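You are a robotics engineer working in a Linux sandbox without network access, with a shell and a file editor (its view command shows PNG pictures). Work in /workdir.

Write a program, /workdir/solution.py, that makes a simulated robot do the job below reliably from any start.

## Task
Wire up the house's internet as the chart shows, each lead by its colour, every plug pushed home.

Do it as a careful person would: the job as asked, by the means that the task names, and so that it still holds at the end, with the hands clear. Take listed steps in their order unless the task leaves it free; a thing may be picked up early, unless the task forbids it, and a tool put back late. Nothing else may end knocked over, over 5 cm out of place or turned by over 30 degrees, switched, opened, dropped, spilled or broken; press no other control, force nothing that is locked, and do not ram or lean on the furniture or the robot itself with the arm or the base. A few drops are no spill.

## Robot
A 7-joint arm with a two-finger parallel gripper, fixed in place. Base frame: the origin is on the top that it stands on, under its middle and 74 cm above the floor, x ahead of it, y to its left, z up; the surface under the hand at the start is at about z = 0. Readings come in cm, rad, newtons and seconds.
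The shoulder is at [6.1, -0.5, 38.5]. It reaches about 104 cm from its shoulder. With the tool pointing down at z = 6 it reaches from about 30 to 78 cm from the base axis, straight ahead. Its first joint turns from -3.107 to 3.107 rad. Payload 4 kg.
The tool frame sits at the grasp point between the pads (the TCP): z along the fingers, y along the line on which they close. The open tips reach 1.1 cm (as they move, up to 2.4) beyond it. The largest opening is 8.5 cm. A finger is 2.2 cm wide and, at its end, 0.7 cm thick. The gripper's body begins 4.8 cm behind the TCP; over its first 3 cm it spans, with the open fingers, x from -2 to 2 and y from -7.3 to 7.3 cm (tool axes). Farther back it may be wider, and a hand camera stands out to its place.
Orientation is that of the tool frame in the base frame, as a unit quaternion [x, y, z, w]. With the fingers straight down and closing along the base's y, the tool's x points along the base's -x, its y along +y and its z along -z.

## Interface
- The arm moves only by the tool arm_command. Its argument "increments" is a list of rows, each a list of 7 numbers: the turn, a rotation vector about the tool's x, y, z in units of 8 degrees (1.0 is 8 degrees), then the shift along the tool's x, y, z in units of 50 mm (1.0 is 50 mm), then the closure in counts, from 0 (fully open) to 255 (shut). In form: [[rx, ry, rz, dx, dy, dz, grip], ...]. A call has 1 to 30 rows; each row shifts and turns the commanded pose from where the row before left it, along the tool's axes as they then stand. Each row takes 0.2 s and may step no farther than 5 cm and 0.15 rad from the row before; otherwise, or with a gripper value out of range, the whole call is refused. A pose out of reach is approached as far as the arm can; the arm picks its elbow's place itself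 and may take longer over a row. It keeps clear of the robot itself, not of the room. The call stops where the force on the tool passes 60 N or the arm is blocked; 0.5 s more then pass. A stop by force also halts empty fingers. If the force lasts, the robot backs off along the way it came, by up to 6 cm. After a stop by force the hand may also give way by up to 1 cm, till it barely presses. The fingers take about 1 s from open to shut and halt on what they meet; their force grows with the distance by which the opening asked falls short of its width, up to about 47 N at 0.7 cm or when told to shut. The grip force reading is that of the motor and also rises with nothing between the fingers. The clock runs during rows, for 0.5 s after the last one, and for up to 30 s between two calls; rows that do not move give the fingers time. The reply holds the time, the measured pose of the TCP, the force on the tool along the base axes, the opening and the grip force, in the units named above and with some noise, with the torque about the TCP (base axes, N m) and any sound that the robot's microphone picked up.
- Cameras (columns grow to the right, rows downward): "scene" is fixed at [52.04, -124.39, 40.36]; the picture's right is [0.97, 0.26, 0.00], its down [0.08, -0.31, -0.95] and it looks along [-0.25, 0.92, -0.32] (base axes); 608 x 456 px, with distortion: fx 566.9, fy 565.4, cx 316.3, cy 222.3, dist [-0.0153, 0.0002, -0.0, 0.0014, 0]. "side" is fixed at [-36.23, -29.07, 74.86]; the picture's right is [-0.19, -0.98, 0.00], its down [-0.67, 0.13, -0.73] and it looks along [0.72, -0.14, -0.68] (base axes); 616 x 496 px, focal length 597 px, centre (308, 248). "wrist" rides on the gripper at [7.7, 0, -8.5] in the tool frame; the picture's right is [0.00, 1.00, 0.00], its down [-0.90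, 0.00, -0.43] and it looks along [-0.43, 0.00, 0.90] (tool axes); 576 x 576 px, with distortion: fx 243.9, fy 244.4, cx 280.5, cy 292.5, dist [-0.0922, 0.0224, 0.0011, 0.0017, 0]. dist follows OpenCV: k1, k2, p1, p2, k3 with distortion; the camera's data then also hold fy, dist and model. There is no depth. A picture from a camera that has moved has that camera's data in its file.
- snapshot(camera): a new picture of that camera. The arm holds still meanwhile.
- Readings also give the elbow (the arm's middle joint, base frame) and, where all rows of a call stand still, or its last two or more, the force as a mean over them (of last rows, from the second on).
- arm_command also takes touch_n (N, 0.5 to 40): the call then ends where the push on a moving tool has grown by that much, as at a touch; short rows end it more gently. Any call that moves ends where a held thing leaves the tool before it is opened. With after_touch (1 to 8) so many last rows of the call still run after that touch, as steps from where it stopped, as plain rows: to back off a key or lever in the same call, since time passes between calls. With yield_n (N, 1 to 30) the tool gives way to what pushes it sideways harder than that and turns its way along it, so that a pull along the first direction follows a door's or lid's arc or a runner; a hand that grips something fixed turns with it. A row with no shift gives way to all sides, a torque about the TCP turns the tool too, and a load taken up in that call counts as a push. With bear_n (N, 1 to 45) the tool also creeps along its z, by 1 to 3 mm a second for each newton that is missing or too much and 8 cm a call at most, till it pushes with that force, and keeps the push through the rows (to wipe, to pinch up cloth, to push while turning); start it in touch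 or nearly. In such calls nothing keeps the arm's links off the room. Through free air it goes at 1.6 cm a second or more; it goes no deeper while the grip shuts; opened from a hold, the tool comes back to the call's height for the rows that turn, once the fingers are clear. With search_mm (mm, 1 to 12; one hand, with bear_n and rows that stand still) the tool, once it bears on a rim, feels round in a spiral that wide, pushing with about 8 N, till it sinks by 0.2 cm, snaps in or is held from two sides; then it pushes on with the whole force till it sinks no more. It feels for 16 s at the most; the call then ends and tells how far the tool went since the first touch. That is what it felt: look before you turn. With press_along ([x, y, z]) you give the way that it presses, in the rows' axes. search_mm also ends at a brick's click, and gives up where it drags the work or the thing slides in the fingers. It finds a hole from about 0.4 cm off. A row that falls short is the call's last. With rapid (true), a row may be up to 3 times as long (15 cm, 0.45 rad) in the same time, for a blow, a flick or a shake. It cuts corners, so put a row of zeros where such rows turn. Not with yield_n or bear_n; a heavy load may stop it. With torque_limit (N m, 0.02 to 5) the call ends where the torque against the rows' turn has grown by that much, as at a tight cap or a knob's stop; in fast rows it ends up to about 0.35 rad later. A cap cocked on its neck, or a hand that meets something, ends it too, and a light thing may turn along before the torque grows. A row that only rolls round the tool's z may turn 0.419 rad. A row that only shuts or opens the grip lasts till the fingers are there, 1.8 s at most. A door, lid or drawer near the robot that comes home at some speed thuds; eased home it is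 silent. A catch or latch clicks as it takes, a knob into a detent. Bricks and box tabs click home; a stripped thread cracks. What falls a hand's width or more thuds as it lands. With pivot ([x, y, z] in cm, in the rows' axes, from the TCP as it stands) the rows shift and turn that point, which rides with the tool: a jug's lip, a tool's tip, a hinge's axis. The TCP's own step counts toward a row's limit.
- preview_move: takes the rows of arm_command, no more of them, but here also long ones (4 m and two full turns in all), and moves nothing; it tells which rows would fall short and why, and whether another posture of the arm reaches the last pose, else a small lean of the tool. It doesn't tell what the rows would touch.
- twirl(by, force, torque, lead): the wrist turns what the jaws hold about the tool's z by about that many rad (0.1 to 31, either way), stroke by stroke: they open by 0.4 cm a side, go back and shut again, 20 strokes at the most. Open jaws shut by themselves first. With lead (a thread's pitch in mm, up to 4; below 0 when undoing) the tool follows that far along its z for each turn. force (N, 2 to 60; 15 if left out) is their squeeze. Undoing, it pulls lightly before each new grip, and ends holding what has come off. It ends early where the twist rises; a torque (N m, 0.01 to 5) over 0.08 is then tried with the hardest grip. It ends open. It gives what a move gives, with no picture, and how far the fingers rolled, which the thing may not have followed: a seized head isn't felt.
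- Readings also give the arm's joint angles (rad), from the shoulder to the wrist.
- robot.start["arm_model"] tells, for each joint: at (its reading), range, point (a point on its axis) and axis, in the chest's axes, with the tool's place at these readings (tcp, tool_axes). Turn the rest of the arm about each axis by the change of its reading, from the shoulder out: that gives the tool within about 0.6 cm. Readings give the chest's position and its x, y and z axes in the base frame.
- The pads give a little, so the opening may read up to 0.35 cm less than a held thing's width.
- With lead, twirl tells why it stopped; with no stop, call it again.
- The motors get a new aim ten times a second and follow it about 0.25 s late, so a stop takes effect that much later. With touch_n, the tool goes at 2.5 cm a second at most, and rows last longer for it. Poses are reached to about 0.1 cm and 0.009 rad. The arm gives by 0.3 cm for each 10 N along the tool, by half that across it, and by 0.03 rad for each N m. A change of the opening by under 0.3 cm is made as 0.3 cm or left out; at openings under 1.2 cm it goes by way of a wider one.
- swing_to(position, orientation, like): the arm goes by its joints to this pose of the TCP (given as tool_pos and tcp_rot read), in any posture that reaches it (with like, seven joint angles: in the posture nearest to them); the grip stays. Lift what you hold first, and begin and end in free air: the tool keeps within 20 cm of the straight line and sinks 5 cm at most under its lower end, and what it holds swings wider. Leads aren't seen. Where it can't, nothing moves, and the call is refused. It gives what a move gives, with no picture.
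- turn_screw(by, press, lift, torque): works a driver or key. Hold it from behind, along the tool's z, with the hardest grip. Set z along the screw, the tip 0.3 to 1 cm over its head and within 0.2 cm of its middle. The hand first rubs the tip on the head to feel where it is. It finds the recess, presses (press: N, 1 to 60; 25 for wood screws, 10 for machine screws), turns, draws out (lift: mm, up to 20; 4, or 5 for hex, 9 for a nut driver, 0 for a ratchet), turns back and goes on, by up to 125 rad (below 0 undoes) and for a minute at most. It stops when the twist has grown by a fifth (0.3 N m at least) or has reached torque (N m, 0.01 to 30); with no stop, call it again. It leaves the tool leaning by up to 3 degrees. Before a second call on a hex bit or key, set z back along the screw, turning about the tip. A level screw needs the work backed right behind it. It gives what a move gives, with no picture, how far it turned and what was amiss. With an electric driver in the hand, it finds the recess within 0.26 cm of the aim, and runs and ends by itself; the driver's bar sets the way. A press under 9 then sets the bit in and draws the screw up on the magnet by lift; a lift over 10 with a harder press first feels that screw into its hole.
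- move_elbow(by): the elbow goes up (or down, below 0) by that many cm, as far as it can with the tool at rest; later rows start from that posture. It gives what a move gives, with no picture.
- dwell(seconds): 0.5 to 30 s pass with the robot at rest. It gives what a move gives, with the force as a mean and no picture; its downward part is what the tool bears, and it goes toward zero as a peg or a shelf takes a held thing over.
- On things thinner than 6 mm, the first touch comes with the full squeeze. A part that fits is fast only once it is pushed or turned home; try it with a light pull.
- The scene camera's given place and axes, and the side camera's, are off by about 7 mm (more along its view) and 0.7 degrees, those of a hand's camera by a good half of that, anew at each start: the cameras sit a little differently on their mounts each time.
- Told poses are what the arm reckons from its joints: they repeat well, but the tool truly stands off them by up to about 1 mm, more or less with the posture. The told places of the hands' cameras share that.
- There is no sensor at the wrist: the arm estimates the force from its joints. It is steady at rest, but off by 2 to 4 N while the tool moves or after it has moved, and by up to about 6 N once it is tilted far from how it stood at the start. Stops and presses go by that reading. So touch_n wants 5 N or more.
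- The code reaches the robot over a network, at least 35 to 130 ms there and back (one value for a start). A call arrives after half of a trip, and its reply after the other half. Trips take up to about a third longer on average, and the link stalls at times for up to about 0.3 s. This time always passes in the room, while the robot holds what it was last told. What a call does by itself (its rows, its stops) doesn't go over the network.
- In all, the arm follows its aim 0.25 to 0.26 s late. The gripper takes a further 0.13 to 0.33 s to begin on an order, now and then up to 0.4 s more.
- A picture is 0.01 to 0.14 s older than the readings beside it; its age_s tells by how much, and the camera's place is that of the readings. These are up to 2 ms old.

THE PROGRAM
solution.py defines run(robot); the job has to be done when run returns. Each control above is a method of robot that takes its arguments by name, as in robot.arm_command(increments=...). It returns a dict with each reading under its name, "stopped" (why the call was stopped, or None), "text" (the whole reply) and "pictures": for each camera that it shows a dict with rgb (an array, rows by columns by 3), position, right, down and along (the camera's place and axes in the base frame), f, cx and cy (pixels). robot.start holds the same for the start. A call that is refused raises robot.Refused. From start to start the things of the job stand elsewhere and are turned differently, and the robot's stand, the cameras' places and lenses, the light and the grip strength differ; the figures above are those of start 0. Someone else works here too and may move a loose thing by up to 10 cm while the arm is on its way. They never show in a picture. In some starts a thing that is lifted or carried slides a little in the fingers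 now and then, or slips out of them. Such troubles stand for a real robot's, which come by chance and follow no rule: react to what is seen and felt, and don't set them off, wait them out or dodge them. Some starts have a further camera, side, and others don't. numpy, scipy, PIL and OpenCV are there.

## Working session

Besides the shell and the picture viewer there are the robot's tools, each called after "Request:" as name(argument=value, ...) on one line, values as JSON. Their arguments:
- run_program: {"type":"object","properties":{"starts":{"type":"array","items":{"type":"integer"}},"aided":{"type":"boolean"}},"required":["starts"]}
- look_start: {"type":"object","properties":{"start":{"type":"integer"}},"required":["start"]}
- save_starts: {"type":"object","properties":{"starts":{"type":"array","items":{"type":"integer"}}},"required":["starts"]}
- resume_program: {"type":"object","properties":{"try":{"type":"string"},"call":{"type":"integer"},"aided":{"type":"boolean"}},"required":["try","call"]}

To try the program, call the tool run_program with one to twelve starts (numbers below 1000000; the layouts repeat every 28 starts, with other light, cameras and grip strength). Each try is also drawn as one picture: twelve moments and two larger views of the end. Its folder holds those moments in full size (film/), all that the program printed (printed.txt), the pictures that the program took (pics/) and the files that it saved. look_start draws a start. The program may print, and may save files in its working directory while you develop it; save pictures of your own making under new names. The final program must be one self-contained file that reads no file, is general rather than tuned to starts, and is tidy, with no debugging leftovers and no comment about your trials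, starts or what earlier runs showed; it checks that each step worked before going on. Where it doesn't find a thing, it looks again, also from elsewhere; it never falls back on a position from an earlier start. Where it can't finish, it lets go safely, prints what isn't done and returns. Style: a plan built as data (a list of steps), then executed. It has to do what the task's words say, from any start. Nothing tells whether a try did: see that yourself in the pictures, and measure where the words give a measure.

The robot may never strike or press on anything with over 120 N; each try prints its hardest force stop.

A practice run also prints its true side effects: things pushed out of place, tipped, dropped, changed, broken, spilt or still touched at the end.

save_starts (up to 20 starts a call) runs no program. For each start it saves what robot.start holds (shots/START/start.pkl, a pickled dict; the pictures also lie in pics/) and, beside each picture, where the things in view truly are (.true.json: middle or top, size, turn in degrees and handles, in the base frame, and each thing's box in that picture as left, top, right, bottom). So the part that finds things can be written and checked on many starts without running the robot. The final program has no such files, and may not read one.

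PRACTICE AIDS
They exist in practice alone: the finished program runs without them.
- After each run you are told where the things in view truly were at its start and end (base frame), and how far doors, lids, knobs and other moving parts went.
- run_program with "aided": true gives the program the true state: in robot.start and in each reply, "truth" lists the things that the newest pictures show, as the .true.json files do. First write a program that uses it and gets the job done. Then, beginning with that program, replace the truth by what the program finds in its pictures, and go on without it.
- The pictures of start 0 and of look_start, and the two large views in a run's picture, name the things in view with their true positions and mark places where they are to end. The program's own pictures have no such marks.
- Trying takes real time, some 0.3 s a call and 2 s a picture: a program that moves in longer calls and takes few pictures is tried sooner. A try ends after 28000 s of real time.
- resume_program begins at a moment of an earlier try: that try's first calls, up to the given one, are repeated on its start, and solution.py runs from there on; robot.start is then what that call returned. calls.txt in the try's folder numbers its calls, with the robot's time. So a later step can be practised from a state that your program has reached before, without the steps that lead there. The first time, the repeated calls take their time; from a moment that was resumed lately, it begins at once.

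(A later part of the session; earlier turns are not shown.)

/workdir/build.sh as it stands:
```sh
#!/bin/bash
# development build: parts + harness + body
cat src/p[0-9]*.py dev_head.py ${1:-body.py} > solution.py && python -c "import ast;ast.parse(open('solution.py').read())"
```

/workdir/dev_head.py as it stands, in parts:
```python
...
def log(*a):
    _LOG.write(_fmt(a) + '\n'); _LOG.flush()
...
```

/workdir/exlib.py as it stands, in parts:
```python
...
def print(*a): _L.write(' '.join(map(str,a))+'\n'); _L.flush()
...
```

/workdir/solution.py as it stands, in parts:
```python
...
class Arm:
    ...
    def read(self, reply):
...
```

```bash
cd /workdir && cat src/p8_work.py; cat lg.sh sumy.py tops.py
```

```text
# ------------------------------------------------------------------ doing the work

CARRY_Z = 7.0                   # of a carried plug: above the plugs and cables in place
SNAG_FORCE = 12.0
PUSH_FORCES = (36.0, 44.0, 52.0, 52.0)      # the most for the first push and for each further one
HOME_GAP = 0.22
ATTEMPTS = 8
# Where to try for a socket's mouth: to the left and up from where it was measured.
PROBES = [(0, 0), (0.16, 0), (-0.16, 0), (0, 0.28), (0, -0.28), (0.16, 0.28), (-0.16, 0.28),
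          (0.32, 0), (-0.32, 0), (0, 0.55), (0.16, -0.28), (-0.16, -0.28)]
NO_SLIDE = np.zeros(3)


class Electrician:
    """Takes up plugs, and lays them aside or pushes them home."""

    def __init__(self, robot):
        self.robot = robot
        self.arm = Arm(robot)
        self.site = self.lookout = None
        self.seated = {}        # socket: colour
        self.inspected = False
        self.held = None        # the plug's pose in the tool frame
        self.tried = []         # grips used on the plug in work

    # -- taking a plug

    def inserting_grips(self, socket):
        """The grips with which the hand can push a plug into this socket."""
        seat = self.site.seat(socket)
        return [grip for grip in GRIPS if grip.inserts and all(
            self.site.admits(plug @ grip.hand, grip.width + 0.6)
            for plug in (seat, seat.shifted(3.5 * UP - 2.0 * seat.frame[:, 0])))]

    def slides(self, plug, clutter):
        """Low moves that get a plug out from under other cables, with their costs."""
        cover = clutter.over(plug)
        options = [(3.0 * cover, NO_SLIDE)]
        if cover > 0.08:
            for slide in [reach * heading(yaw) for reach in (2.0, 3.5, 5.0, 7.0) for yaw in range(0, 360, 30)]:
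                there = plug.shifted(slide)
                if self.site.inward(there.points(NOSE_SHAPE)).max() < -0.5:
                    options.append((0.1 + 0.04 * np.linalg.norm(slide) + 3.0 * clutter.over(there)
                                    + 0.5 * clutter.against(there @ GRIPS[0].hand, GRIPS[0]), slide + 0.2 * UP))
        log("  cover", cover) if cover > 0.05 else None  # DEV
        return sorted(options, key=lambda option: option[0])[:20]

    def choose_grip(self, end, opening, clutter, wanted):
        """The best grip on a lead as it lies, if possible one of those wanted, and a low move to make first."""
        plug, grips = end.plug, []
        for grip in (GRIPS if end.shows else []) + cable_grips(plug, clutter.cable):
            hand = plug @ grip.hand
            if self.site.admits(hand, grip.opening) and (grip.part != "body" or grip.opening > opening):
                cost = (grip.cost + 4.0 * clutter.against(hand, grip) + 1.6 * (grip not in wanted)
                        + 1.5 * (self.site.inward(hand.place) > -0.5)
                        + sum(0.5 * (earlier is grip) + 0.25 * (earlier.part == grip.part) for earlier in self.tried))
                grips.append((cost, grip))
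        slides, options = self.slides(plug, clutter), []
        for cost, grip in sorted(grips, key=lambda option: option[0])[:25]:
            hand = plug @ grip.hand
            for extra, slide in [(0.0, NO_SLIDE)] if grip.part == "cable" else slides:
                if slide.any():
                    if not self.site.admits(hand.shifted(slide), grip.opening):
                        continue
                    extra += 0.8 * max(clutter.against(hand.shifted(share * slide), grip) for share in (0.35, 0.7, 1))
                options.append((cost + extra, grip, slide))
        refused = []
        for cost, grip, slide in sorted(options, key=lambda option: option[0]):
            if grip not in refused and len(refused) < 12:
                hand = plug @ grip.hand
                way = self.lookout.route(drawn_in(hand.shifted(-5.5 * hand.frame[:, 2]))) + [hand]
                if grip in wanted:
                    way += self.carry_route(hand, self.site.seat(end.socket) @ grip.hand)
                if self.arm.can_follow(*way):
                    log("  grip", GRIPS.index(grip) if grip in GRIPS else np.round(grip.hand.place[:2], 1), grip.part, "in" if grip in wanted else "SHIFT", "cost", cost, "way", clutter.against(hand, grip), "slide %s" % np.round(slide @ self.site.pose.frame, 1)[:2] if slide.any() else "", "refused %d" % len(refused) if refused else "")  # DEV
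                    return grip, slide
                refused.append(grip)
        raise Trouble("the plug lies out of the hand's reach")

    def take(self, colour, plug, grip):
        """Close the fingers on a lead, after a last look that it still lies there."""
        arm, hand = self.arm, plug @ grip.hand
        above = drawn_in(hand.shifted(-5.5 * hand.frame[:, 2]))
        arm.grip = grip_for(grip.opening)
        arm.move(*self.lookout.route(above))
        arm.move(above, within=0.08)
        if grip.part != "cable":
            found, share = fit_plug([self.lookout.sight()], colour, plug, (1.0, 1.0, 0.01, 1, 1, 10))
            if share < 0.45 or np.any(np.abs(plug.local(found.place)) > (0.9, 0.5, 1.0)):
                log("  moved?", share, plug.local(found.place))  # DEV
                raise Trouble("the plug has been moved")
        arm.aim = arm.pose
        if not arm.steer(hand, step=0.5, touch_n=10) and np.linalg.norm(arm.pose.place - hand.place) > 0.35:
            raise Trouble("the fingers met something on their way down")
        arm.set_jaws(SHUT)
        log("  took", arm.width) if abs(arm.width - grip.width) > 0.08 else None  # DEV
        if arm.width < 0.2:
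            raise Trouble("the fingers closed on nothing")
        if arm.width > max(grip.width, PLUG_WIDTH * (grip.part == "nose")) + (0.15 if grip.inserts else 0.3):
            raise Trouble("the fingers closed on more than the plug")
        if grip.part == "body":
            self.held = Pose((arm.pose.inverse() @ plug).place * [1, 0, 1], grip.hand.frame.T)
        elif grip.part != "cable":
            self.held = arm.pose.inverse() @ plug

    def carry_route(self, start, goal):
        """Up, back from the devices, across, and forward to above a goal."""
        lift = max(start.place[2], goal.place[2] + CARRY_Z - SOCKET_Z)
        inward = self.site.pose.frame[:, 1]

        def backed(hand):
            return hand.at_height(lift).shifted(-max(0.0, self.site.inward(hand.place) + 7.0) * inward)

        over = goal.at_height(lift).shifted(-2.0 * inward)
        return [drawn_in(pose) for pose in (backed(start), *between(backed(start), backed(over), 8.0), over)]

    def carry(self, *goals, within=0.5):
        width = self.arm.width
        self.arm.move(*goals, step=1.5, within=within, touch_n=SNAG_FORCE)
        if self.arm.width < width - 0.3:
            raise Trouble("the plug slipped out of the fingers")

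    def let_go(self):
        """Open the fingers as far as there is room, draw them off, and make sure that nothing stays between."""
        arm = self.arm
        arm.steer(arm.pose, step=1.0)
        wide = grip_for(min(arm.width + 2.2, 4.0))
        arm.set_jaws(wide if self.site.inward(arm.pose.place) < -7.0 else grip_for(max(arm.width + 0.7, 1.6)))
        self.held = None
        away = arm.pose.shifted(-2.5 * arm.pose.frame[:, 2])
        arm.move(drawn_in(away), drawn_in(away.at_height(max(away.place[2], 7.5))), step=1.5, within=1.0)
        if arm.grip != wide:
            arm.set_jaws(wide)
        arm.move(drawn_in(arm.pose.at_height(max(arm.pose.place[2], 11.0))), step=1.5, within=1.0)

    def lower(self, hand=None):
        """Let what is held down till it rests, at this pose or straight below, and let go."""
        arm = self.arm
        hand = hand or arm.pose.shifted((0.4 - arm.pose.points(hand_outline(2.4))[:, 2].min()) * UP)
        arm.aim = arm.pose
        arm.steer(drawn_in(hand), step=0.5, touch_n=7)
        self.let_go()

    # -- moving a plug to a better place

    def spot_costs(self, end, cable, spots, ways):
        """For poses of a plug on the table, how bad each is for taking it up again and for the cables to come."""
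        places = np.array([spot.place for spot in spots])
        along, inward = self.site.along(places), self.site.inward(places)
        turned = np.abs([wrap(yaw_of(spot.frame[:, 0]) - self.site.yaw) for spot in spots])
        slack = 24.0 if len(self.lookout.empty_sockets(end.colour)) == 2 else 30.0
        excesses = [(0.15, inward + 11), (0.1, -21 - inward), (0.5, -24 - inward), (0.02, turned - 25),
                    (0.2, np.linalg.norm(places - end.mate, axis=1) - slack),
                    (0.3, 5 - end.side * (along - self.site.along(end.mate)))]
        excesses += [(0.5, [self.site.intrusion(way, spot) + 2.0 for spot in spots]) for way in ways]
        return (12 * self.lookout.crowding(end, cable, spots)
                + 0.01 * np.linalg.norm(places - self.site.seat(end.socket).place, axis=1)
                + sum(weight * np.clip(excess, 0, None) for weight, excess in excesses))

    def is_handy(self, spot, grips):
        """Whether a plug that lies so can be taken with one of these grips."""
        return any(within_reach(spot @ grip.hand, 2.0) and self.site.admits(spot @ grip.hand, grip.opening, 0.5)
                   for grip in grips)

    def put_down(self, end, cable, ways=(), roll=0.0):
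        """Lay the held plug on a free place near by, turned to face the devices; roll turns it about its length."""
        site, arm = self.site, self.arm
        plug, grip = arm.pose @ self.held, self.held.inverse()
        facing = wrap(yaw_of(plug.frame[:, 0]) - site.yaw)
        yaws = [-25, 0, 25, *(np.sign(facing) * yaw for yaw in (50, 75, 100, 125) if yaw < abs(facing))]
        spots = [Pose(site.pose.points([site.along(plug.place) + step, inward, PLUG_HEIGHT / 2]),
                      level_frame(site.yaw + yaw))
                 for step, inward, yaw in lattice(np.arange(-24, 24.1, 1.5), np.arange(-25.5, -7, 1.5), yaws)]
        costs = self.spot_costs(end, cable, spots, ways) + [
            0.05 * np.linalg.norm(spot.place - plug.place) + angle_between(spot.frame, plug.frame) / 200
            for spot in spots]

        def options():
            grips = self.inserting_grips(end.socket)
            for i in np.argsort(costs):
                hand = spots[i] @ Pose(np.zeros(3), turn([1, 0, 0], roll)) @ grip
                hand = hand.shifted(max(0.1, 0.1 - hand.points(hand_outline(arm.width + 1.5))[:, 2].min()) * UP)
                if (within_reach(hand, 1.0) and site.admits(hand, 2.4, 0.5)
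                        and abs(site.turn_of(hand) - site.turn_of(arm.pose)) < 160):
                    yield costs[i] + 1.5 * (not self.is_handy(spots[i], grips)), hand

        for cost, hand in sorted(islice(options(), 200), key=lambda option: option[0])[:40:4]:
            way = self.carry_route(arm.pose, hand.shifted(2.0 * site.pose.frame[:, 1] + 1.5 * UP))
            if arm.can_follow(*way, hand):
                log("  spot", site.pose.local((hand @ self.held).place)[:2].round(1), round(wrap(yaw_of((hand @ self.held).frame[:, 0]) - site.yaw)), "c", cost)  # DEV
                self.carry(*way)
                self.lower(hand)
                return
        raise Trouble("there is no free place for the plug")

    def tug(self, end, cable, ways):
        """Draw a plug to a better place by its cable, which the fingers hold."""
        hand, plug = self.arm.pose, end.plug
        rope = (hand.place - plug.place) * [1, 1, 0]
        goals, spots = [], []
        for pull in [reach * heading(yaw_of(rope) + bend) for reach in (5, 8, 11, 14) for bend in range(-75, 76, 15)]:
            trail = rope
            for _ in range(20):
                trail = np.linalg.norm(rope) * unit(trail + pull / 20)
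            goal = Pose(hand.place + pull, turn(UP, wrap(yaw_of(trail) - yaw_of(rope))) @ hand.frame)
            if self.site.admits(goal, 2.0, 2.0):
                goals.append(goal)
                spots.append(Pose(goal.place - trail, level_frame(yaw_of(-trail))).at_height(PLUG_HEIGHT / 2))
        if not goals:
            raise Trouble("there is no room to draw the plug out")
        grips = self.inserting_grips(end.socket)
        costs = self.spot_costs(end, cable, spots, ways) + [
            0.03 * np.linalg.norm(goal.place - hand.place) + 0.3 * max(0, 5 - np.linalg.norm(spot.place - plug.place))
            + 1.5 * (not self.is_handy(spot, grips)) + 0.2 * max(0, -28 - self.site.inward(goal.place))
            for goal, spot in zip(goals, spots)]
        goal = goals[np.argmin(costs)]
        log("  tug", ((goal.place - hand.place) @ self.site.pose.frame)[:2].round(), "to", self.site.pose.local(spots[np.argmin(costs)].place)[:2].round(), "c", costs.min())  # DEV
        self.carry(*(drawn_in(pose.at_height(max(hand.place[2], TIP + 2.0))) for pose in (hand, goal)))
        self.lower()

    def recover(self, end):
        """After trouble: put down what is held, and lift the hand clear."""
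        arm = self.arm
        arm.steer(arm.pose, step=1.0)
        if arm.grip != SHUT or arm.width < 0.2:
            self.let_go()
            return
        if self.held is not None:
            plug = arm.pose @ self.held
            back = np.clip(self.site.inward(plug.place) + 4.0, 0, 3.0)
            arm.steer(drawn_in(arm.pose.shifted(-back * self.site.pose.frame[:, 1])), step=0.5, touch_n=30)
            if back > 0 and plug.place[2] > 2.0:
                with suppress(Trouble):
                    self.put_down(end, np.zeros((0, 3)))
                    return
        self.lower()

    # -- pushing a plug home

    def push(self, touch, inward, most):
        """Push straight on, step by step, till the plug snaps home or sticks; how deep it got."""
        arm = self.arm
        while True:
            arm.steer(arm.aim.shifted(0.6 * inward), step=0.2)
            depth, force = (arm.pose.place - touch.place) @ inward, -arm.force @ inward
            trace("push", (arm.pose.place - touch.place) @ self.site.pose.frame, arm.force @ self.site.pose.frame, arm.width)  # DEV
            if (arm.heard_snap or arm.stopped or depth > 2.0
                    or force > np.interp(depth, (0.15, 0.5, 0.6), (10.0, 19.0, most))):
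                log("  push", round(depth, 2), round(force), "snap" * arm.heard_snap) if not arm.heard_snap or most > 40 else None  # DEV
                return depth

    def insert(self, end):
        """Bring the held plug to its socket, feel for the mouth, and push it in."""
        arm, seat = self.arm, self.site.seat(end.socket)
        inward, home = seat.frame[:, 0], seat @ self.held.inverse()
        self.carry(*self.carry_route(arm.pose, home), within=0.1)
        dev_held(self, end.colour)  # DEV
        arm.heard_snap = False
        for left, up in PROBES:
            touch = home.shifted(seat.frame @ [BODY_FRONT - NOSE_END, left, up])
            self.carry(touch.shifted(-0.6 * inward), within=0.04)
            arm.steer(touch.shifted(0.4 * inward), step=0.2)
            if self.push(touch, inward, PUSH_FORCES[0]) > 0.55 or arm.heard_snap:
                log("  probe", left, up) if left or up else None  # DEV
                self.let_go()
                self.seated[end.socket] = end.colour
                if not arm.heard_snap:
                    self.secure(end.socket)
                return
            arm.steer(touch.shifted(-0.6 * inward), step=0.4)
        raise Trouble("the plug does not go in")

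    def secure(self, socket):
        """Take a new hold of a plug that has not snapped home, and push it again."""
        arm, colour, seat = self.arm, self.seated.pop(socket), self.site.seat(socket)
        inward = seat.frame[:, 0]
        grip = min((grip for grip in self.inserting_grips(socket) if grip.opening < 2.5), key=lambda grip: grip.cost)
        arm.heard_snap = False
        for most in PUSH_FORCES[1:]:
            gap = seat_gap(self.lookout.close_sights(seat.place, CLOSE_DIRECTIONS[::2]), colour, seat)
            log("  secure", gap, vs_truth(arm, colour, seat))  # DEV
            if gap is None:
                raise Trouble("the plug has not stayed in its socket")
            self.seated[socket] = colour
            if gap <= HOME_GAP and most > PUSH_FORCES[1]:
                return
            self.lookout.unwind(1.5)
            self.take(colour, seat.shifted(-gap * inward), grip)
            arm.aim, self.held = arm.pose, None
            self.push(arm.pose.shifted((gap + BODY_FRONT - NOSE_END) * inward), inward, most)
            self.let_go()
            if arm.heard_snap:
                return
            del self.seated[socket]
        self.seated[socket] = colour

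    # -- one attempt on a loose end

    def work_on(self, end, ways):
        """Lay a plug outside these ways; with none, put it in its socket, or else where that can be done."""
        opening, clutter = self.lookout.examine(end)
        self.lookout.unwind(1.5)
        wanted = [] if ways else self.inserting_grips(end.socket)
        grip, slide = self.choose_grip(end, opening, clutter, wanted)
        self.tried.append(grip)
        self.take(end.colour, end.plug, grip)
        if self.arm.width < CABLE_WIDTH + 0.1 or self.held is None:
            self.held = None
            self.tug(end, clutter.cable, ways)
            return
        if slide.any():
            self.carry(self.arm.pose.shifted(slide))
        if grip.part == "body" and abs(self.arm.width - PLUG_HEIGHT) < 0.08:
            self.put_down(end, clutter.cable, ways, roll=50 * (-1) ** len(self.tried))
        elif grip in wanted and abs(self.arm.width - grip.width) < 0.1:
            self.insert(end)
        elif slide.any() and not ways:
            self.lower(self.arm.pose.shifted(-slide[2] * UP))
        else:
            self.put_down(end, clutter.cable, ways)

    def attempt(self, colour, pick, ways=()):
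        """Work on the loose end that pick chooses from a lead's, and get over any trouble."""
        end = None
        log(colour, "t", round(self.robot.last["t"]), "snap", len(_REC["snaps"]), "call", self.robot.n, "ASIDE" * bool(ways))  # DEV
        try:
            end = pick(self.lookout.loose_ends(colour))
            log("  for", end.socket[1])  # DEV
            self.inspected = False
            self.work_on(end, ways)
        except (Trouble, self.robot.Refused) as trouble:
            print(f"{colour} lead: {trouble}")
            log("  TROUBLE", str(trouble)[:90], self.site.pose.local(self.arm.pose.place).round(1))  # DEV
            with suppress(Trouble):
                self.recover(end)
        self.lookout.overviews.clear()
        dump()  # DEV

    # -- the steps of the plan

    def survey(self):
        """Measure the sockets, and see where each lead lies."""
        self.site = survey(self.robot, self.arm)
        note("site", **fr_state(self.site, self.arm))  # DEV
        lookout = self.lookout = Lookout(self.arm, self.site)
        self.seated = lookout.seated
        for along in (28, 15, 2, -11, -24):
            lookout.overview(along)
        for colour in CHART:
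            places = [plug.place for plug in lookout.plugs_in_view(colour, 0.5)[:2]]
            if places:
                lookout.last_seen[colour] = self.site.along(np.mean(places, axis=0))

    def make_way(self, colour, *sockets):
        """Lay aside the loose plugs that this lead would cover or fence in when it is in these sockets."""
        site, lookout = self.site, self.lookout
        if all(socket in self.seated for socket in sockets):
            return
        way = site.cable_way([socket for socket in CHART[colour] if socket in sockets or socket in self.seated])
        moved, self.tried, lookout.phantoms = [], [], []
        while True:
            for along in np.linspace(way[:, 0].min() - 6, way[:, 0].max() + 6, 4):
                lookout.overview(along)
            found = [(site.intrusion(way, plug), name, plug) for name in CHART
                     if name != colour and moved.count(name) < 4
                     for plug in lookout.plugs_in_view(name, CLEAR_SCORE)[:len(lookout.empty_sockets(name))]]
            depth, name, plug = max(found, key=lambda find: find[0], default=(0.0, None, None))
            if depth <= 0:
                return
            moved.append(name)
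            lookout.last_seen[name] = site.along(plug.place)
            earlier = [other for other in list(CHART)[:list(CHART).index(name)] if lookout.empty_sockets(other)]
            self.attempt(name, lambda ends: min(ends.values(), key=lambda end: np.linalg.norm(end.plug.place - plug.place)),
                         [way] + [site.cable_way(CHART[other]) for other in earlier])

    def uncross(self, colour, socket):
        """Lay a lead's other plug to its own side of this socket, so that the lead will not cross itself."""
        seat, (other,) = self.site.seat(socket), set(CHART[colour]) - {socket}
        self.tried, self.lookout.phantoms = [], []
        for _ in range(3):
            if len(self.lookout.empty_sockets(colour)) < 2:
                return
            with suppress(Trouble):
                end = self.lookout.loose_ends(colour)[other]
                if end.side * (self.site.along(end.plug.place) - self.site.along(seat.place)) > 2.5:
                    return
                earlier = list(CHART)[:list(CHART).index(colour)]
                self.attempt(colour, lambda ends: replace(ends[other], mate=seat.place),
                             [self.site.cable_way([socket])] + [self.site.cable_way(CHART[name]) for name in earlier])

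    def connect(self, colour, *sockets):
        """Plug a lead into these sockets, in this order if it can be done."""
        attempts, self.tried, self.lookout.phantoms = 0, [], []
        while attempts < ATTEMPTS and (empty := [socket for socket in sockets if socket not in self.seated]):
            socket = empty[attempts // 4 % len(empty)]
            self.attempt(colour, lambda ends: ends[socket])
            attempts += 1
            if socket in self.seated:
                attempts, self.tried, self.lookout.phantoms = 0, [], []
                self.lookout.last_seen[colour] += np.clip(
                    self.site.along(self.site.seat(socket).place) - self.lookout.last_seen[colour], -8, 8)

    def inspect(self):
        """Look at every plug that should be in, and press home those that stand out."""
        if self.inspected:
            return
        self.inspected, sights, looked_at = True, [], None
        self.lookout.unwind(1.0)
        for socket in sorted(self.seated, key=lambda socket: self.site.along(self.site.seat(socket).place)):
            colour, seat = self.seated[socket], self.site.seat(socket)
            if not sights or np.linalg.norm(seat.place - looked_at) > 6.0:
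                looked_at = seat.place + 3.0 * self.site.pose.frame[:, 0]
                sights = self.lookout.close_sights(looked_at, CLOSE_DIRECTIONS[::2])
            gap = seat_gap(sights, colour, seat)
            note("gap", colour=colour, socket=socket, n=len(sights))  # DEV
            log("  inspect", colour, socket[1], gap, vs_truth(self.arm, colour, seat))  # DEV
            if gap is None or gap > HOME_GAP:
                self.inspected, sights = False, []
                try:
                    self.secure(socket)
                except Trouble as trouble:
                    print(f"{colour} lead: {trouble}")
                    self.let_go()

    def finish(self):
        """Leave the hand empty and high, and tell what is not done."""
        with suppress(Trouble, self.robot.Refused):
            if self.lookout:
                if self.arm.grip == SHUT:
                    self.lower()
                self.arm.move(*self.lookout.route(self.site.hand(5, -16, 27)), within=3.0)
                self.arm.look()  # DEV
        missing = [f"{colour} lead into {' '.join(socket)}" for colour, sockets in CHART.items()
                   for socket in sockets if socket not in self.seated]
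        if missing:
            print("Not done:", "; ".join(missing))
        elif not self.inspected:
            print("All ten plugs are in, but not all of them could be seen to be home.")
        else:
            print("All ten plugs are home.")


# usage: lg.sh run [from-regex] [n lines]
grep -v -e elbow -e ' -> ' -e 'move\] out' -e 'heard: snap$' -e 'inspect.* 0\.[01].* ok' -e 'inspect.* -0\..* ok' runs/$1/log.txt | python -c "
import sys,re
t=sys.stdin.read()
t=re.sub(r'\n  spotted (\d+) (.*)',lambda m:' ov'+m.group(1)+' '+re.sub(r'[\[\] ]|\.0\b','',m.group(2)),t)
t=re.sub(r'\n  for \(.*, .(\w+).\)',r' ->\1',t); t=re.sub(r'\n  (plug|cover|grip|took|spot|tug|held|felt|push|no snap|phantom|moved)',r' | \1',t)
t=re.sub(r'(?<=\d)\.0\b','',t).replace(', ',',').replace('out of reach,approached as far as the arm can','OOR').replace('(1 is at the shoulder)','').replace(' way 0 ',' ').replace('the ','').replace(' arm_]',']')
L=t.split('\n'); a=next((i for i,l in enumerate(L) if re.search(sys.argv[1],l)),0)
print('\n'.join(l[:330] for l in L[a:a+int(sys.argv[2])]))" "${2:-.}" "${3:-200}"
# usage: sumy.py NNN  -> one line per start
import sys,glob,re,collections
for d in sorted(glob.glob('runs/%s_*'%sys.argv[1]),key=lambda d:int(d.split('start')[1])):
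    try: L=open(d+'/log.txt').read().split('\n')
    except Exception as e: print(d,e); continue
    att=collections.Counter(l.split()[0] for l in L if re.match(r'(grey|blue|red|green|yellow) t',l))
    tr=collections.Counter(re.sub(r'[\[:].*','',l[10:]).strip()[4:34] for l in L if 'TROUBLE' in l)
    end=[l for l in L if l.startswith(('END','FATAL'))]
    print(d[5:], ' '.join(e[:60] for e in end), ' '.join('%s%d'%(k[:4],v) for k,v in att.items()), dict(tr))
# usage: tops.py "[(run,[snap idx of first overview,...])]" : stitched top views at the start of attempts
from ds import *
import re
def top(r,idx,z=0.6,cell=0.2):
    al,inw=np.arange(-36,52,cell),np.arange(7,-33,-cell)
    g=r.site.pose.points(plane_grid(z*UP,heading(0),heading(90),al,inw)); best=np.full(g.shape[:2],1e9); out=np.zeros(g.shape,np.uint8)
    for i in idx:
        v=r.view(i); d=np.linalg.norm(g-v.place,axis=2); ok=v.sample(np.ones(v.rgb.shape[:2],np.float32),g)>.99
        m=ok&(d<best); out[m]=v.sample(v.rgb,g)[m]; best[m]=d[m]
    out=np.clip(out*(200/np.percentile(out,85)),0,255).astype(np.uint8)
    return np.ascontiguousarray(out[:,:,::-1])
def attempts(r):
    t=open(r.d+'/log.txt').read()
    return [(m.group(1),int(m.group(2))) for m in re.finditer(r'^(\w+) t \d+ snap (\d+)',t,re.M)]
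if __name__=='__main__':
    ims=[]
    for d,ks in eval(sys.argv[1]):
        r=Run(d); A=attempts(r)+[('end',len(r.snaps)-1)]
        for k in ks:
            c,i=A[k]; idx=[i,i+1] if c!='end' else [i]
            if k==0: idx=[i-3,i-2,i-1]
            ims.append(label(top(r,[j for j in idx if j<len(r.snaps)],cell=float(sys.argv[3]) if len(sys.argv)>3 else .2),'%s #%d %s'%(d[9:],k,c)))
    cv2.imwrite('tmp/a.png',mont(ims,int(sys.argv[2]) if len(sys.argv)>2 else 3))
```

```bash
cd /workdir && cat > names.py <<'E'
import sys,dis,builtins,types,ast
src=open(sys.argv[1] if len(sys.argv)>1 else 'solution.py').read()
import os; os.makedirs('tmp',exist_ok=True); os.chdir('tmp')
g={}; code=compile(src,'s','exec'); exec(code,g)
used=set(); attrs=set()
def walk(c):
    for i in dis.get_instructions(c):
        if i.opname in('LOAD_GLOBAL','LOAD_NAME'):
            used.add(i.argval)
            if i.opname=='LOAD_GLOBAL' and i.argval not in g and not hasattr(builtins,i.argval): print('undefined',i.argval,c.co_name)
        if i.opname in('LOAD_ATTR','LOAD_METHOD'): attrs.add(i.argval)
    for k in c.co_consts:
        if isinstance(k,types.CodeType): walk(k)
walk(code)
print('unused globals:',[n for n in g if n not in used and not n.startswith('__')])
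for n,v in g.items():
    if isinstance(v,type) and v.__module__ in('builtins',None,'__main__'):
        print(n,'unused:',[a for a in vars(v) if not a.startswith('__') and a not in attrs]) if [a for a in vars(v) if not a.startswith('__') and a not in attrs] else None
print('long lines:',sum(len(l)>120 and not l.endswith('# DEV') for l in src.split('\n')))
E
./build.sh && python names.py
```

```text
unused globals: ['run', '_tm']
View unused: ['on_level']
long lines: 10
```

Request:
run_program(starts=[0,1,3,9], aided=true)

```text
start 0: the program ran to its end; ended at 774 s after 594 calls; force stops 0; side effects: none; picture: runs/016_start0/film.png
truly, at the start (base frame, cm): yellow lead middle [18.8, -32.9, 0.4]; yellow plug middle [24.4, -21.6, 0.7], turned -43.0 degrees; yellow plug middle [30.0, -27.3, 0.7], turned -45.0 degrees; blue lead middle [41.8, -57.8, 0.4]; blue plug middle [41.3, -45.6, 0.7], turned -12.0 degrees; blue plug middle [49.2, -47.3, 0.7], turned -12.0 degrees; green lead middle [13.0, -29.9, 0.5]; green plug middle [20.3, -19.6, 0.7], turned -54.0 degrees; green plug middle [25.0, -26.1, 0.7], turned -53.0 degrees; red lead middle [45.7, -69.9, 0.4]; red plug middle [47.8, -57.5, 0.7], turned -28.0 degrees; red plug middle [54.9, -61.3, 0.7], turned -28.0 degrees; grey lead middle [28.3, -40.7, 0.4]; grey plug middle [34.8, -29.9, 0.7], turned -50.0 degrees; grey plug middle [40.0, -36.0, 0.7], turned -50.0 degrees; wiring chart middle [61.5, -17.1, 13.3], turned -52.0 degrees
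truly, at the end (base frame, cm): yellow lead middle [18.3, -25.3, 1.8]; yellow plug middle [22.1, -12.6, 3.4], turned -45.0 degrees; yellow plug middle [30.9, -21.4, 3.4], turned -45.0 degrees; blue lead middle [34.3, -39.7, 1.7]; blue plug middle [33.9, -24.4, 3.4], turned -46.0 degrees; blue plug middle [50.3, -40.8, 3.4], turned -47.0 degrees; green lead middle [38.7, -43.2, 2.4]; green plug middle [36.2, -26.7, 3.4], turned -45.0 degrees; green plug middle [55.1, -45.5, 3.4], turned -45.0 degrees; red lead middle [36.4, -42.9, 1.8]; red plug middle [38.6, -29.0, 3.4], turned -44.0 degrees; red plug middle [48.1, -38.6, 3.4], turned -45.0 degrees; grey lead middle [43.2, -47.7, 1.8]; grey plug middle [40.9, -31.4, 3.4], turned -44.0 degrees; grey plug middle [59.7, -50.2, 3.4], turned -46.0 degrees; wiring chart middle [61.5, -17.1, 13.3], turned -52.0 degrees
All ten plugs are home.

start 1: the program ran to its end; ended at 1226 s after 960 calls; force stops 0; side effects: none; picture: runs/016_start1/film.png
truly, at the start (base frame, cm): yellow lead middle [22.9, -35.5, 0.5]; yellow plug middle [25.9, -23.5, 0.8], turned -32.0 degrees; yellow plug middle [33.7, -28.1, 0.7], turned -40.0 degrees; blue lead middle [41.3, -60.5, 0.6]; blue plug middle [45.7, -48.2, 0.7], turned -37.0 degrees; blue plug middle [51.3, -53.7, 0.8], turned -35.0 degrees; green lead middle [16.5, -30.9, 0.5]; green plug middle [16.0, -17.9, 0.7], turned -14.0 degrees; green plug middle [23.5, -21.0, 0.7], turned -15.0 degrees; red lead middle [46.1, -69.0, 0.6]; red plug middle [55.0, -60.0, 0.7], turned -61.0 degrees; red plug middle [58.1, -66.4, 0.7], turned -58.0 degrees; grey lead middle [30.9, -49.7, 0.4]; grey plug middle [36.7, -38.5, 0.7], turned -46.0 degrees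; grey plug middle [42.2, -44.2, 0.7], turned -46.0 degrees
truly, at the end (base frame, cm): yellow lead middle [22.5, -29.2, 1.6]; yellow plug middle [25.6, -16.1, 3.4], turned -44.0 degrees; yellow plug middle [34.4, -25.1, 3.3], turned -43.0 degrees; blue lead middle [38.2, -43.7, 1.5]; blue plug middle [37.5, -28.0, 3.4], turned -43.0 degrees; blue plug middle [53.9, -44.4, 3.4], turned -47.0 degrees; green lead middle [41.6, -45.4, 2.5]; green plug middle [39.8, -30.2, 3.4], turned -45.0 degrees; green plug middle [58.5, -49.1, 3.4], turned -47.0 degrees; red lead middle [38.6, -45.5, 1.7]; red plug middle [42.1, -32.6, 3.4], turned -45.0 degrees; red plug middle [51.6, -42.1, 3.4], turned -46.0 degrees; grey lead middle [46.9, -51.4, 1.7]; grey plug middle [44.4, -35.0, 3.4], turned -43.0 degrees; grey plug middle [63.2, -53.7, 3.4], turned -47.0 degrees; wiring chart middle [60.6, -16.0, 13.3], turned -36.0 degrees
green lead: the arm was stopped on its way: stopped in row 3: the force on the tool changed by as much as was asked; the commanded pose now lies on the row's line, as far along as the tool got
green lead: the arm was stopped on its way: stopped in row 5: the force on the tool changed by as much as was asked; the commanded pose now lies on the row's line, as far along as the tool got
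green lead: the arm was stopped on its way: stopped in row 6: the force on the tool changed by as much as was asked; the commanded pose now lies on the row's line, as far along as the tool got
green lead: the arm was stopped on its way: stopped in row 6: the force on the tool changed by as much as was asked; the commanded pose now lies on the row's line, as far along as the tool got
green lead: the arm was stopped on its way: stopped in row 5: the force on the tool changed by as much as was asked; the commanded pose now lies on the row's line, as far along as the tool got
green lead: the arm was stopped on its way: stopped in row 5: the force on the tool changed by as much as was asked; the commanded pose now lies on the row's line, as far along as the tool got
green lead: the arm was stopped on its way: stopped in row 4: the force on the tool changed by as much as was asked; the commanded pose now lies on the row's line, as far along as the tool got
green lead: the arm was stopped on its way: stopped in row 5: the force on the tool changed by as much as was asked; the commanded pose now lies on the row's line, as far along as the tool got
green lead: the arm was stopped on its way: stopped in row 3: the force on the tool changed by as much as was asked; the commanded pose now lies on the row's line, as far along as the tool got
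green lead: the arm was stopped on its way: stopped in row 13: the force on the tool changed by as much as was asked; the commanded pose now lies on the row's line, as far along as the tool got
All ten plugs are home.

start 3: the program ran to its end; ended at 1231 s after 991 calls; force stops 0; side effects: none; picture: runs/016_start3/film.png
truly, at the start (base frame, cm): yellow lead middle [6.3, -48.4, 0.4]; yellow plug middle [20.2, -48.0, 0.7], turned -102.0 degrees; yellow plug middle [14.7, -56.9, 0.8], turned -108.0 degrees; blue lead middle [34.8, -61.9, 0.4]; blue plug middle [44.4, -53.7, 0.7], turned -68.0 degrees; blue plug middle [47.4, -61.2, 0.7], turned -68.0 degrees; green lead middle [11.4, -39.9, 0.4]; green plug middle [12.9, -27.4, 0.7], turned -25.0 degrees; green plug middle [20.2, -30.9, 0.7], turned -25.0 degrees; red lead middle [48.4, -75.6, 0.4]; red plug middle [55.9, -65.4, 0.7], turned -55.0 degrees; red plug middle [60.5, -72.0, 0.7], turned -55.0 degrees; grey lead middle [23.6, -55.7, 0.4]; grey plug middle [32.8, -47.0, 0.7], turned -64.0 degrees; grey plug middle [36.0, -54.3, 0.7], turned -66.0 degrees; wiring chart middle [66.6, -34.7, 13.3], turned -45.0 degrees
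truly, at the end (base frame, cm): yellow lead middle [22.2, -35.1, 9.6]; yellow plug middle [22.1, -26.7, 3.4], turned -45.0 degrees; yellow plug middle [30.9, -35.6, 3.4], turned -44.0 degrees; blue lead middle [34.7, -54.2, 1.7]; blue plug middle [33.9, -38.5, 3.4], turned -45.0 degrees; blue plug middle [50.4, -55.0, 3.4], turned -46.0 degrees; green lead middle [38.5, -57.2, 2.4]; green plug middle [36.2, -40.8, 3.4], turned -45.0 degrees; green plug middle [55.0, -59.7, 3.4], turned -46.0 degrees; red lead middle [36.1, -56.9, 1.8]; red plug middle [38.6, -43.2, 3.4], turned -45.0 degrees; red plug middle [48.0, -52.7, 3.4], turned -46.0 degrees; grey lead middle [43.0, -61.9, 1.9]; grey plug middle [40.9, -45.6, 3.4], turned -43.0 degrees; grey plug middle [59.5, -64.4, 3.4], turned -48.0 degrees
All ten plugs are home.

start 9: the program ran to its end; ended at 952 s after 716 calls; force stops 0; side effects: none; picture: runs/016_start9/film.png
truly, at the start (base frame, cm): yellow lead middle [39.7, -24.7, 0.4]; yellow plug middle [36.6, -12.5, 0.7], turned -4.0 degrees; yellow plug middle [44.6, -13.1, 0.7], turned -3.0 degrees; blue lead middle [55.1, -26.2, 0.4]; blue plug middle [55.3, -14.0, 0.7], turned -18.0 degrees; blue plug middle [61.4, -15.5, 0.7], turned -15.0 degrees; green lead middle [25.5, -18.5, 0.4]; green plug middle [23.6, -6.0, 0.7], turned -10.0 degrees; green plug middle [31.5, -7.4, 0.7], turned -10.0 degrees; red lead middle [75.4, -22.6, 0.4]; red plug middle [70.9, -10.8, 0.7], turned 3.0 degrees; red plug middle [78.9, -10.4, 0.7], turned 3.0 degrees; grey lead middle [42.8, -22.8, 0.5]; grey plug middle [41.3, -10.2, 0.7], turned -12.0 degrees; grey plug middle [49.0, -12.1, 0.7], turned -10.0 degrees
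truly, at the end (base frame, cm): yellow lead middle [26.4, -14.6, 1.7]; yellow plug middle [19.5, -3.3, 3.5], turned 0.0 degrees; yellow plug middle [32.0, -3.3, 3.4], turned 1.0 degrees; blue lead middle [47.7, -13.9, 1.6]; blue plug middle [36.3, -3.3, 3.4], turned 1.0 degrees; blue plug middle [59.5, -3.3, 3.4], turned -2.0 degrees; green lead middle [52.7, -13.3, 2.4]; green plug middle [39.5, -3.3, 3.4], turned 1.0 degrees; green plug middle [66.1, -3.3, 3.4], turned -2.0 degrees; red lead middle [51.5, -14.4, 1.8]; red plug middle [42.8, -3.3, 3.4], turned 1.0 degrees; red plug middle [56.3, -3.3, 3.4], turned 0.0 degrees; grey lead middle [59.2, -13.2, 1.8]; grey plug middle [46.1, -3.3, 3.4], turned 1.0 degrees; grey plug middle [72.7, -3.3, 3.4], turned -2.0 degrees; wiring chart middle [35.3, 18.9, 13.3], turned -7.0 degrees
yellow lead: the arm was stopped on its way: stopped in row 9: the force on the tool changed by as much as was asked; the commanded pose now lies on the row's line, as far along as the tool got
All ten plugs are home.
```

```bash
cd /workdir && cat > lg.sh <<'E'
# usage: lg.sh run [from-regex] [n lines]
grep -v -e elbow -e ' -> ' -e 'move\] out' -e 'heard: snap$' -e 'inspect.* 0\.[01].* ok' -e 'inspect.* -0\..* ok' runs/$1/log.txt | python -c "
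import sys,re
t=sys.stdin.read()
t=re.sub(r'\n  ends (\d+) (.*)',lambda m:' ov'+m.group(1)+' '+re.sub(r'[\[\] ]|\.0\b','',m.group(2)),t)
t=re.sub(r'\n  for (\w+)',r' ->\1',t); t=re.sub(r'\n  (plug|cover|grip|took|spot|tug|held|felt|push|probe|phantom|moved|traced|secure|unwind)',r' | \1',t)
t=re.sub(r'(?<=\d)\.0\b','',t).replace(', ',',').replace('out of reach,approached as far as the arm can','OOR').replace('(1 is at the shoulder)','').replace(' way 0 ',' ').replace('the ','').replace(' arm_]',']').replace('arm was stopped on its way: stopped in row','STOP').replace(': force on tool changed by as much as was','')
t=re.sub(r' q 0\.9\d* ok','',t); t=re.sub(r'\n    \[\d+\] stopped in row \d+: touch','',t)
L=t.split('\n'); a=next((i for i,l in enumerate(L) if re.search(sys.argv[1],l)),0)
print('\n'.join(l[:300] for l in L[a:a+int(sys.argv[2])]))" "${2:-.}" "${3:-200}"
E
python sumy.py 016; ./lg.sh 016_start0; echo; ./lg.sh 016_start1
```

```text
016_start0 END seated 10 True t 773.6 snaps 129 gree4 yell2 blue3 grey2 red3 {}
016_start1 END seated 10 True t 1225.4 snaps 197 yell2 blue3 red4 grey2 gree13 {'arm was stopped on its way': 10}
016_start3 END seated 10 True t 1230.8 snaps 199 yell3 blue3 red4 grey2 gree8 {}
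016_start9 END seated 10 True t 952.0 snaps 153 yell4 gree4 blue3 red4 grey3 {'arm was stopped on its way': 1}
  ends 2 [[-3,-6],[-11,-6]] 
green t 41 snap 15 call 37 ASIDE ov2 -8,-9,-16,-8 ->104 | plug [-7.9,-8.8,0.8] [-8,1,1] | grip 26 body SHIFT cost 1.6   | spot [-7.9,-21] 0 c 1.15
yellow t 82 snap 21 call 65  ov2 -11,-6,-3,-6 ->WAN | plug [-3.5,-6,0.7] [-0,0,0] q 0.84 ok | grip 0 body in cost 0   ov2 18,-11,24,-7
blue t 128 snap 28 call 104  ov2 18,-11,24,-7 ->102 | plug [24.3,-6.7,0.7] [32,1,-1] | grip 0 body in cost 0  
    [134] heard: snap | stopped in row 3: arm was blocked
blue t 182 snap 37 call 151 ASIDE ov2 14,-5 ->1 | plug [14,-4.6,0.7] [4,1,-1] q 0.89 ok | grip 0 body SHIFT cost 1.6   | spot [4.9,-12] 0 c 0.74
grey t 223 snap 45 call 185  ov2 10,-5,2,-4 ->106 | plug [9.8,-5.2,0.7] [-5,1,0] q 0.84 ok | grip 18 boot in cost 1.05  
grey t 273 snap 50 call 219  ov2 6,-5 ->4 | plug [5.8,-5.4,0.7] [50,1,-2] | grip 0 body in cost 0  
blue t 334 snap 61 call 271  ov2 10,-5 ->1 | plug [10.1,-5.5,0.8] [33,6,-0] | cover 0.18 | grip 0 body in cost 0.18 slide [1.4 1.4] 
red t 388 snap 69 call 312  ov2 38,-13,30,-15 ->3 | plug [30.5,-14.9,0.7] [15,2,-2] | grip 16 boot in cost 1  
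red t 438 snap 75 call 346  ov2 30,-12 ->101 | plug [29.6,-11.8,0.6] [-62,1,8] q 0.77 ok | cover 0.69 | grip [-13.4,-0.8] cable SHIFT cost 2.54   | tug [-10,-10] to [18,-20] c 1.25
red t 475 snap 80 call 372  ov2 19,-18 ->101 | plug [19.7,-17.9,0.7] [-65,0,3] | grip 3 body in cost 0.12   | unwind [-1.29,1.12,-0.7,1.32,0.36,0.91,-1.67]
green t 533 snap 91 call 420  ov2 -6,-19,-15,-15 ->104 | plug [-5.9,-19.1,0.7] [-23,1,1] | cover 0.27 | grip 3 body in cost 2.11 way 0.44 slide [-2.5  2.5] 
green t 597 snap 97 call 458  ov2 -1,-15 ->2 | plug [-1.2,-15.4,0.9] [70,3,-4] | grip 28 body SHIFT cost 1.73   | spot [4.8,-21] 25 c 0.92
green t 633 snap 103 call 486  ov2 6,-20 ->2 | plug [5.5,-20.6,0.8] [81,2,-2] | grip 0 body in cost 0.25  
yellow t 689 snap 113 call 531  ov2 -12,-5 ->LAN | plug [-12.5,-4.4,0.7] [9,0,0] q 0.85 ok | grip 4 body in cost 0.25   | unwind [-1.95,0.92,-0.7,2.46,0.52,0.25,-1.5]
END seated 10 True t 773.6 snaps 129


  ends 2 [[-14,-7],[-5,-4]] 
yellow t 40 snap 15 call 37  ov2 -14,-7,-5,-4 ->WAN | plug [-5.3,-4,0.7] [5,1,-2] | grip 0 body in cost 0   ov2 25,-10,17,-10
blue t 88 snap 22 call 73  ov2 25,-10,17,-10 ->102 | plug [25.3,-9.7,0.7] [9,4,-5] | grip 0 body in cost 0  
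blue t 140 snap 31 call 118 ASIDE ov2 13,-5 ->1 | plug [13.6,-5.2,0.7] [5,0,-1] q 0.86 ok | grip 27 body SHIFT cost 1.6   | spot [7.6,-15] 0 c 0.77
red t 181 snap 39 call 153 ASIDE ov2 33,-8,39,-14 ->3 | plug [32.5,-8.6,0.8] [-39,3,-0] | grip 2 body SHIFT cost 1.91   | spot [25,-21] -25 c 1.89
grey t 230 snap 47 call 190  ov2 12,-9,3,-9 ->106 | plug [12.1,-9.4,0.6] [-1,0,1] q 0.82 ok | grip 20 boot in cost 1.16  
grey t 278 snap 52 call 220  ov2 4,-8 ->4 | plug [4.4,-8,0.7] [59,1,-4] q 0.89 ok | grip 8 body in cost 0.45 way 0.08   | held TRUE d=[-0.27,-0.02,0.06] yaw+0 tilt90
blue t 336 snap 63 call 271  ov2 9,-6 ->1 | plug [9.5,-6.7,0.9] [27,8,-5] q 0.81 ok | grip 2 body in cost 2.31 way 0.54   | held TRUE d=[0.23,-0.04,-0.19] yaw-0 tilt96 | push 0.12 15  | push 0.17 11  | push -0.12 17  | push 0.09 14  | push 0.03 14  | probe 0.16 0.28
red t 422 snap 71 call 342  ov2 21,-23,18,-16 ->3 | plug [18.5,-15.8,0.7] [-75,2,4] q 0.71 ok | cover 0.76 | grip [-16.1,3] cable SHIFT cost 2.94 way 0.07   | took 0.36 | tug [-9,-11] to [7,-20] c 1.59
red t 461 snap 75 call 365  ov2 4,-15,11,-25 ->3 | plug [4.5,-15,0.8] [-30,4,0] | grip 3 body in cost 0.21  
red t 506 snap 82 call 399  | unwind [-1.42,1.01,-0.75,1.67,0.46,0.71,-1.78] ov2 15,-24 ->101 | plug [15.4,-23.8,0.8] [-87,3,4] | grip 0 body in cost 0  
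green t 571 snap 93 call 451  ov2 -18,-6,-25,-9 ->104 | plug [-17.8,-5.7,0.8] [30,1,-5] | grip 8 body in cost 0.1   | held TRUE d=[0.19,0.04,-0.09] yaw+0 tilt90
green t 635 snap 99 call 487  ov2 -6,-6 ->2 | plug [-5.9,-6,1.2] [56,15,-14] q 0.89 ok | cover 1.58 | grip 3 body in cost 5.93 way 1.2 slide [-6.8 -1.8] 
  TROUBLE STOP 3: force on tool changed by as much [-6.9,-6.4,4.1]
green t 672 snap 105 call 517  ov3 -7,-7 ->2 | plug [-6.7,-6.6,1.1] [61,17,-13] q 0.89 ok | cover 1.52 | grip 31 body SHIFT cost 5.95 way 0.62 slide [-4.8  1.3] 
  TROUBLE STOP 5: force on tool changed by as much [-7.6,-6.8,4.2]
green t 713 snap 112 call 551  | unwind [-1.41,0.89,-0.75,1.96,0.78,0.75,-1.11] ov2 -8,-5 ->2 | plug [-7.4,-5.9,1.2] [66,17,-11] q 0.89 TRUE d=[0.03,-0.03,0.03] yaw+4 tilt73 | cover 1.16 | grip [-9.9,0.3] cable SHIFT cost 6.16 way 0.94   | tug [1,-11] to [-2,-12] c 2.09
  TROUBLE STOP 6: force on tool changed by as much [0.7,-13.5,4.3]
green t 755 snap 117 call 581  ov3 -6,-6 ->2 | plug [-5.7,-6.6,1.2] [58,16,-14] q 0.86 TRUE d=[-0.01,-0.06,0.03] yaw+4 tilt74 | cover 1.8 | grip [-7,-0] cable SHIFT cost 4.46 way 0.49   | tug [-0,-8] to [-2,-12] c 1.45
  TROUBLE STOP 6: force on tool changed by as much [-0.9,-11.7,4.3]
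green t 793 snap 123 call 611  | unwind [-1.6,0.39,-0.63,2.01,0.24,0.83,-1.52] ov2 -5,-7 ->2 | plug [-5.2,-6.7,1.1] [51,15,-9] q 0.88 ok | cover 1.66 | grip [-7.9,-0.2] cable SHIFT cost 5.15 way 0.59   | tug [1,-8] to [-1,-12] c 1.62
  TROUBLE STOP 5: force on tool changed by as much [0.3,-12.8,4.3]
green t 832 snap 128 call 641  ov2 -5,-6 ->2 | plug [-4.7,-6.7,1] [47,14,-5] | cover 1.42 | grip [-7.9,-0.3] cable SHIFT cost 5.09 way 0.51   | tug [1,-8] to [-1,-13] c 1.34
  TROUBLE STOP 5: force on tool changed by as much [0.4,-13.1,4.2]
green t 868 snap 133 call 670  ov2 -4,-7 ->2 | plug [-4.5,-6.9,1] [49,15,-3] | cover 1.4 | grip [-6.9,-0.2] cable SHIFT cost 6.3 way 0.76   | tug [1,-8] to [-1,-13] c 1.21
  TROUBLE STOP 4: force on tool changed by as much [0.4,-11.4,4.4]
green t 901 snap 138 call 697  | unwind [-1.35,0.89,-0.63,1.8,0.76,0.72,-1.23] ov2 -4,-7 ->2 | plug [-4.4,-6.8,1] [48,16,-2] q 0.88 ok | cover 1.36 | grip [-6.9,-0.2] cable SHIFT cost 6.75 way 0.81   | tug [1,-8] to [-1,-13] c 1.1
  TROUBLE STOP 5: force on tool changed by as much [-0.1,-12.8,4.2]
yellow t 948 snap 146 call 737  ov2 -12,-14 ->LAN | plug [-12,-14,0.7] [62,1,-4] | grip 0 body in cost 0  
  inspect green 104 0.06 TRUE d=[0.07,0.16,-0.04] yaw-2 tilt90
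green t 1032 snap 165 call 810  ov2 -4,-7 ->2 | plug [-3.6,-7.3,2] [18,-1,-21] | cover 0.22 | grip 35 boot SHIFT cost 4.42 way 0.51 slide [-3.5 -3.5]  | took 0.49 | tug [8,-12] to [3,-19] c 0.82
  TROUBLE STOP 3: force on tool changed by as much [-2.1,-11.5,4.4]
green t 1064 snap 169 call 833  | unwind [-1.61,1.08,-0.73,1.55,0.34,1,-1.14] ov2 -4,-7 ->2 | plug [-3.6,-7.4,1.7] [17,-3,-13] | cover 0.21 | grip [-7.1,-1.3] cable SHIFT cost 3.32 way 0.25   | took 0.36 | tug [2,-11] to [0,-18] c 0.83
green t 1105 snap 174 call 862  ov2 3,-16 ->2 | plug [2.8,-15.8,0.7] [37,1,-6] | cover 0.61 | grip [-8.5,-0.6] cable SHIFT cost 2.59   | tug [-5,-7] to [4,-20] c 1.18
  TROUBLE STOP 13: force on tool changed by as muc [5.3,-26.8,4.6]
green t 1143 snap 179 call 891  ov2 6,-19 ->2 | plug [5.5,-18.8,0.7] [33,1,-4] | cover 0.59 | grip 22 boot in cost 1.73 way 0.01 slide [-1.9 -0.5] 
END seated 10 True t 1225.4 snaps 197
```

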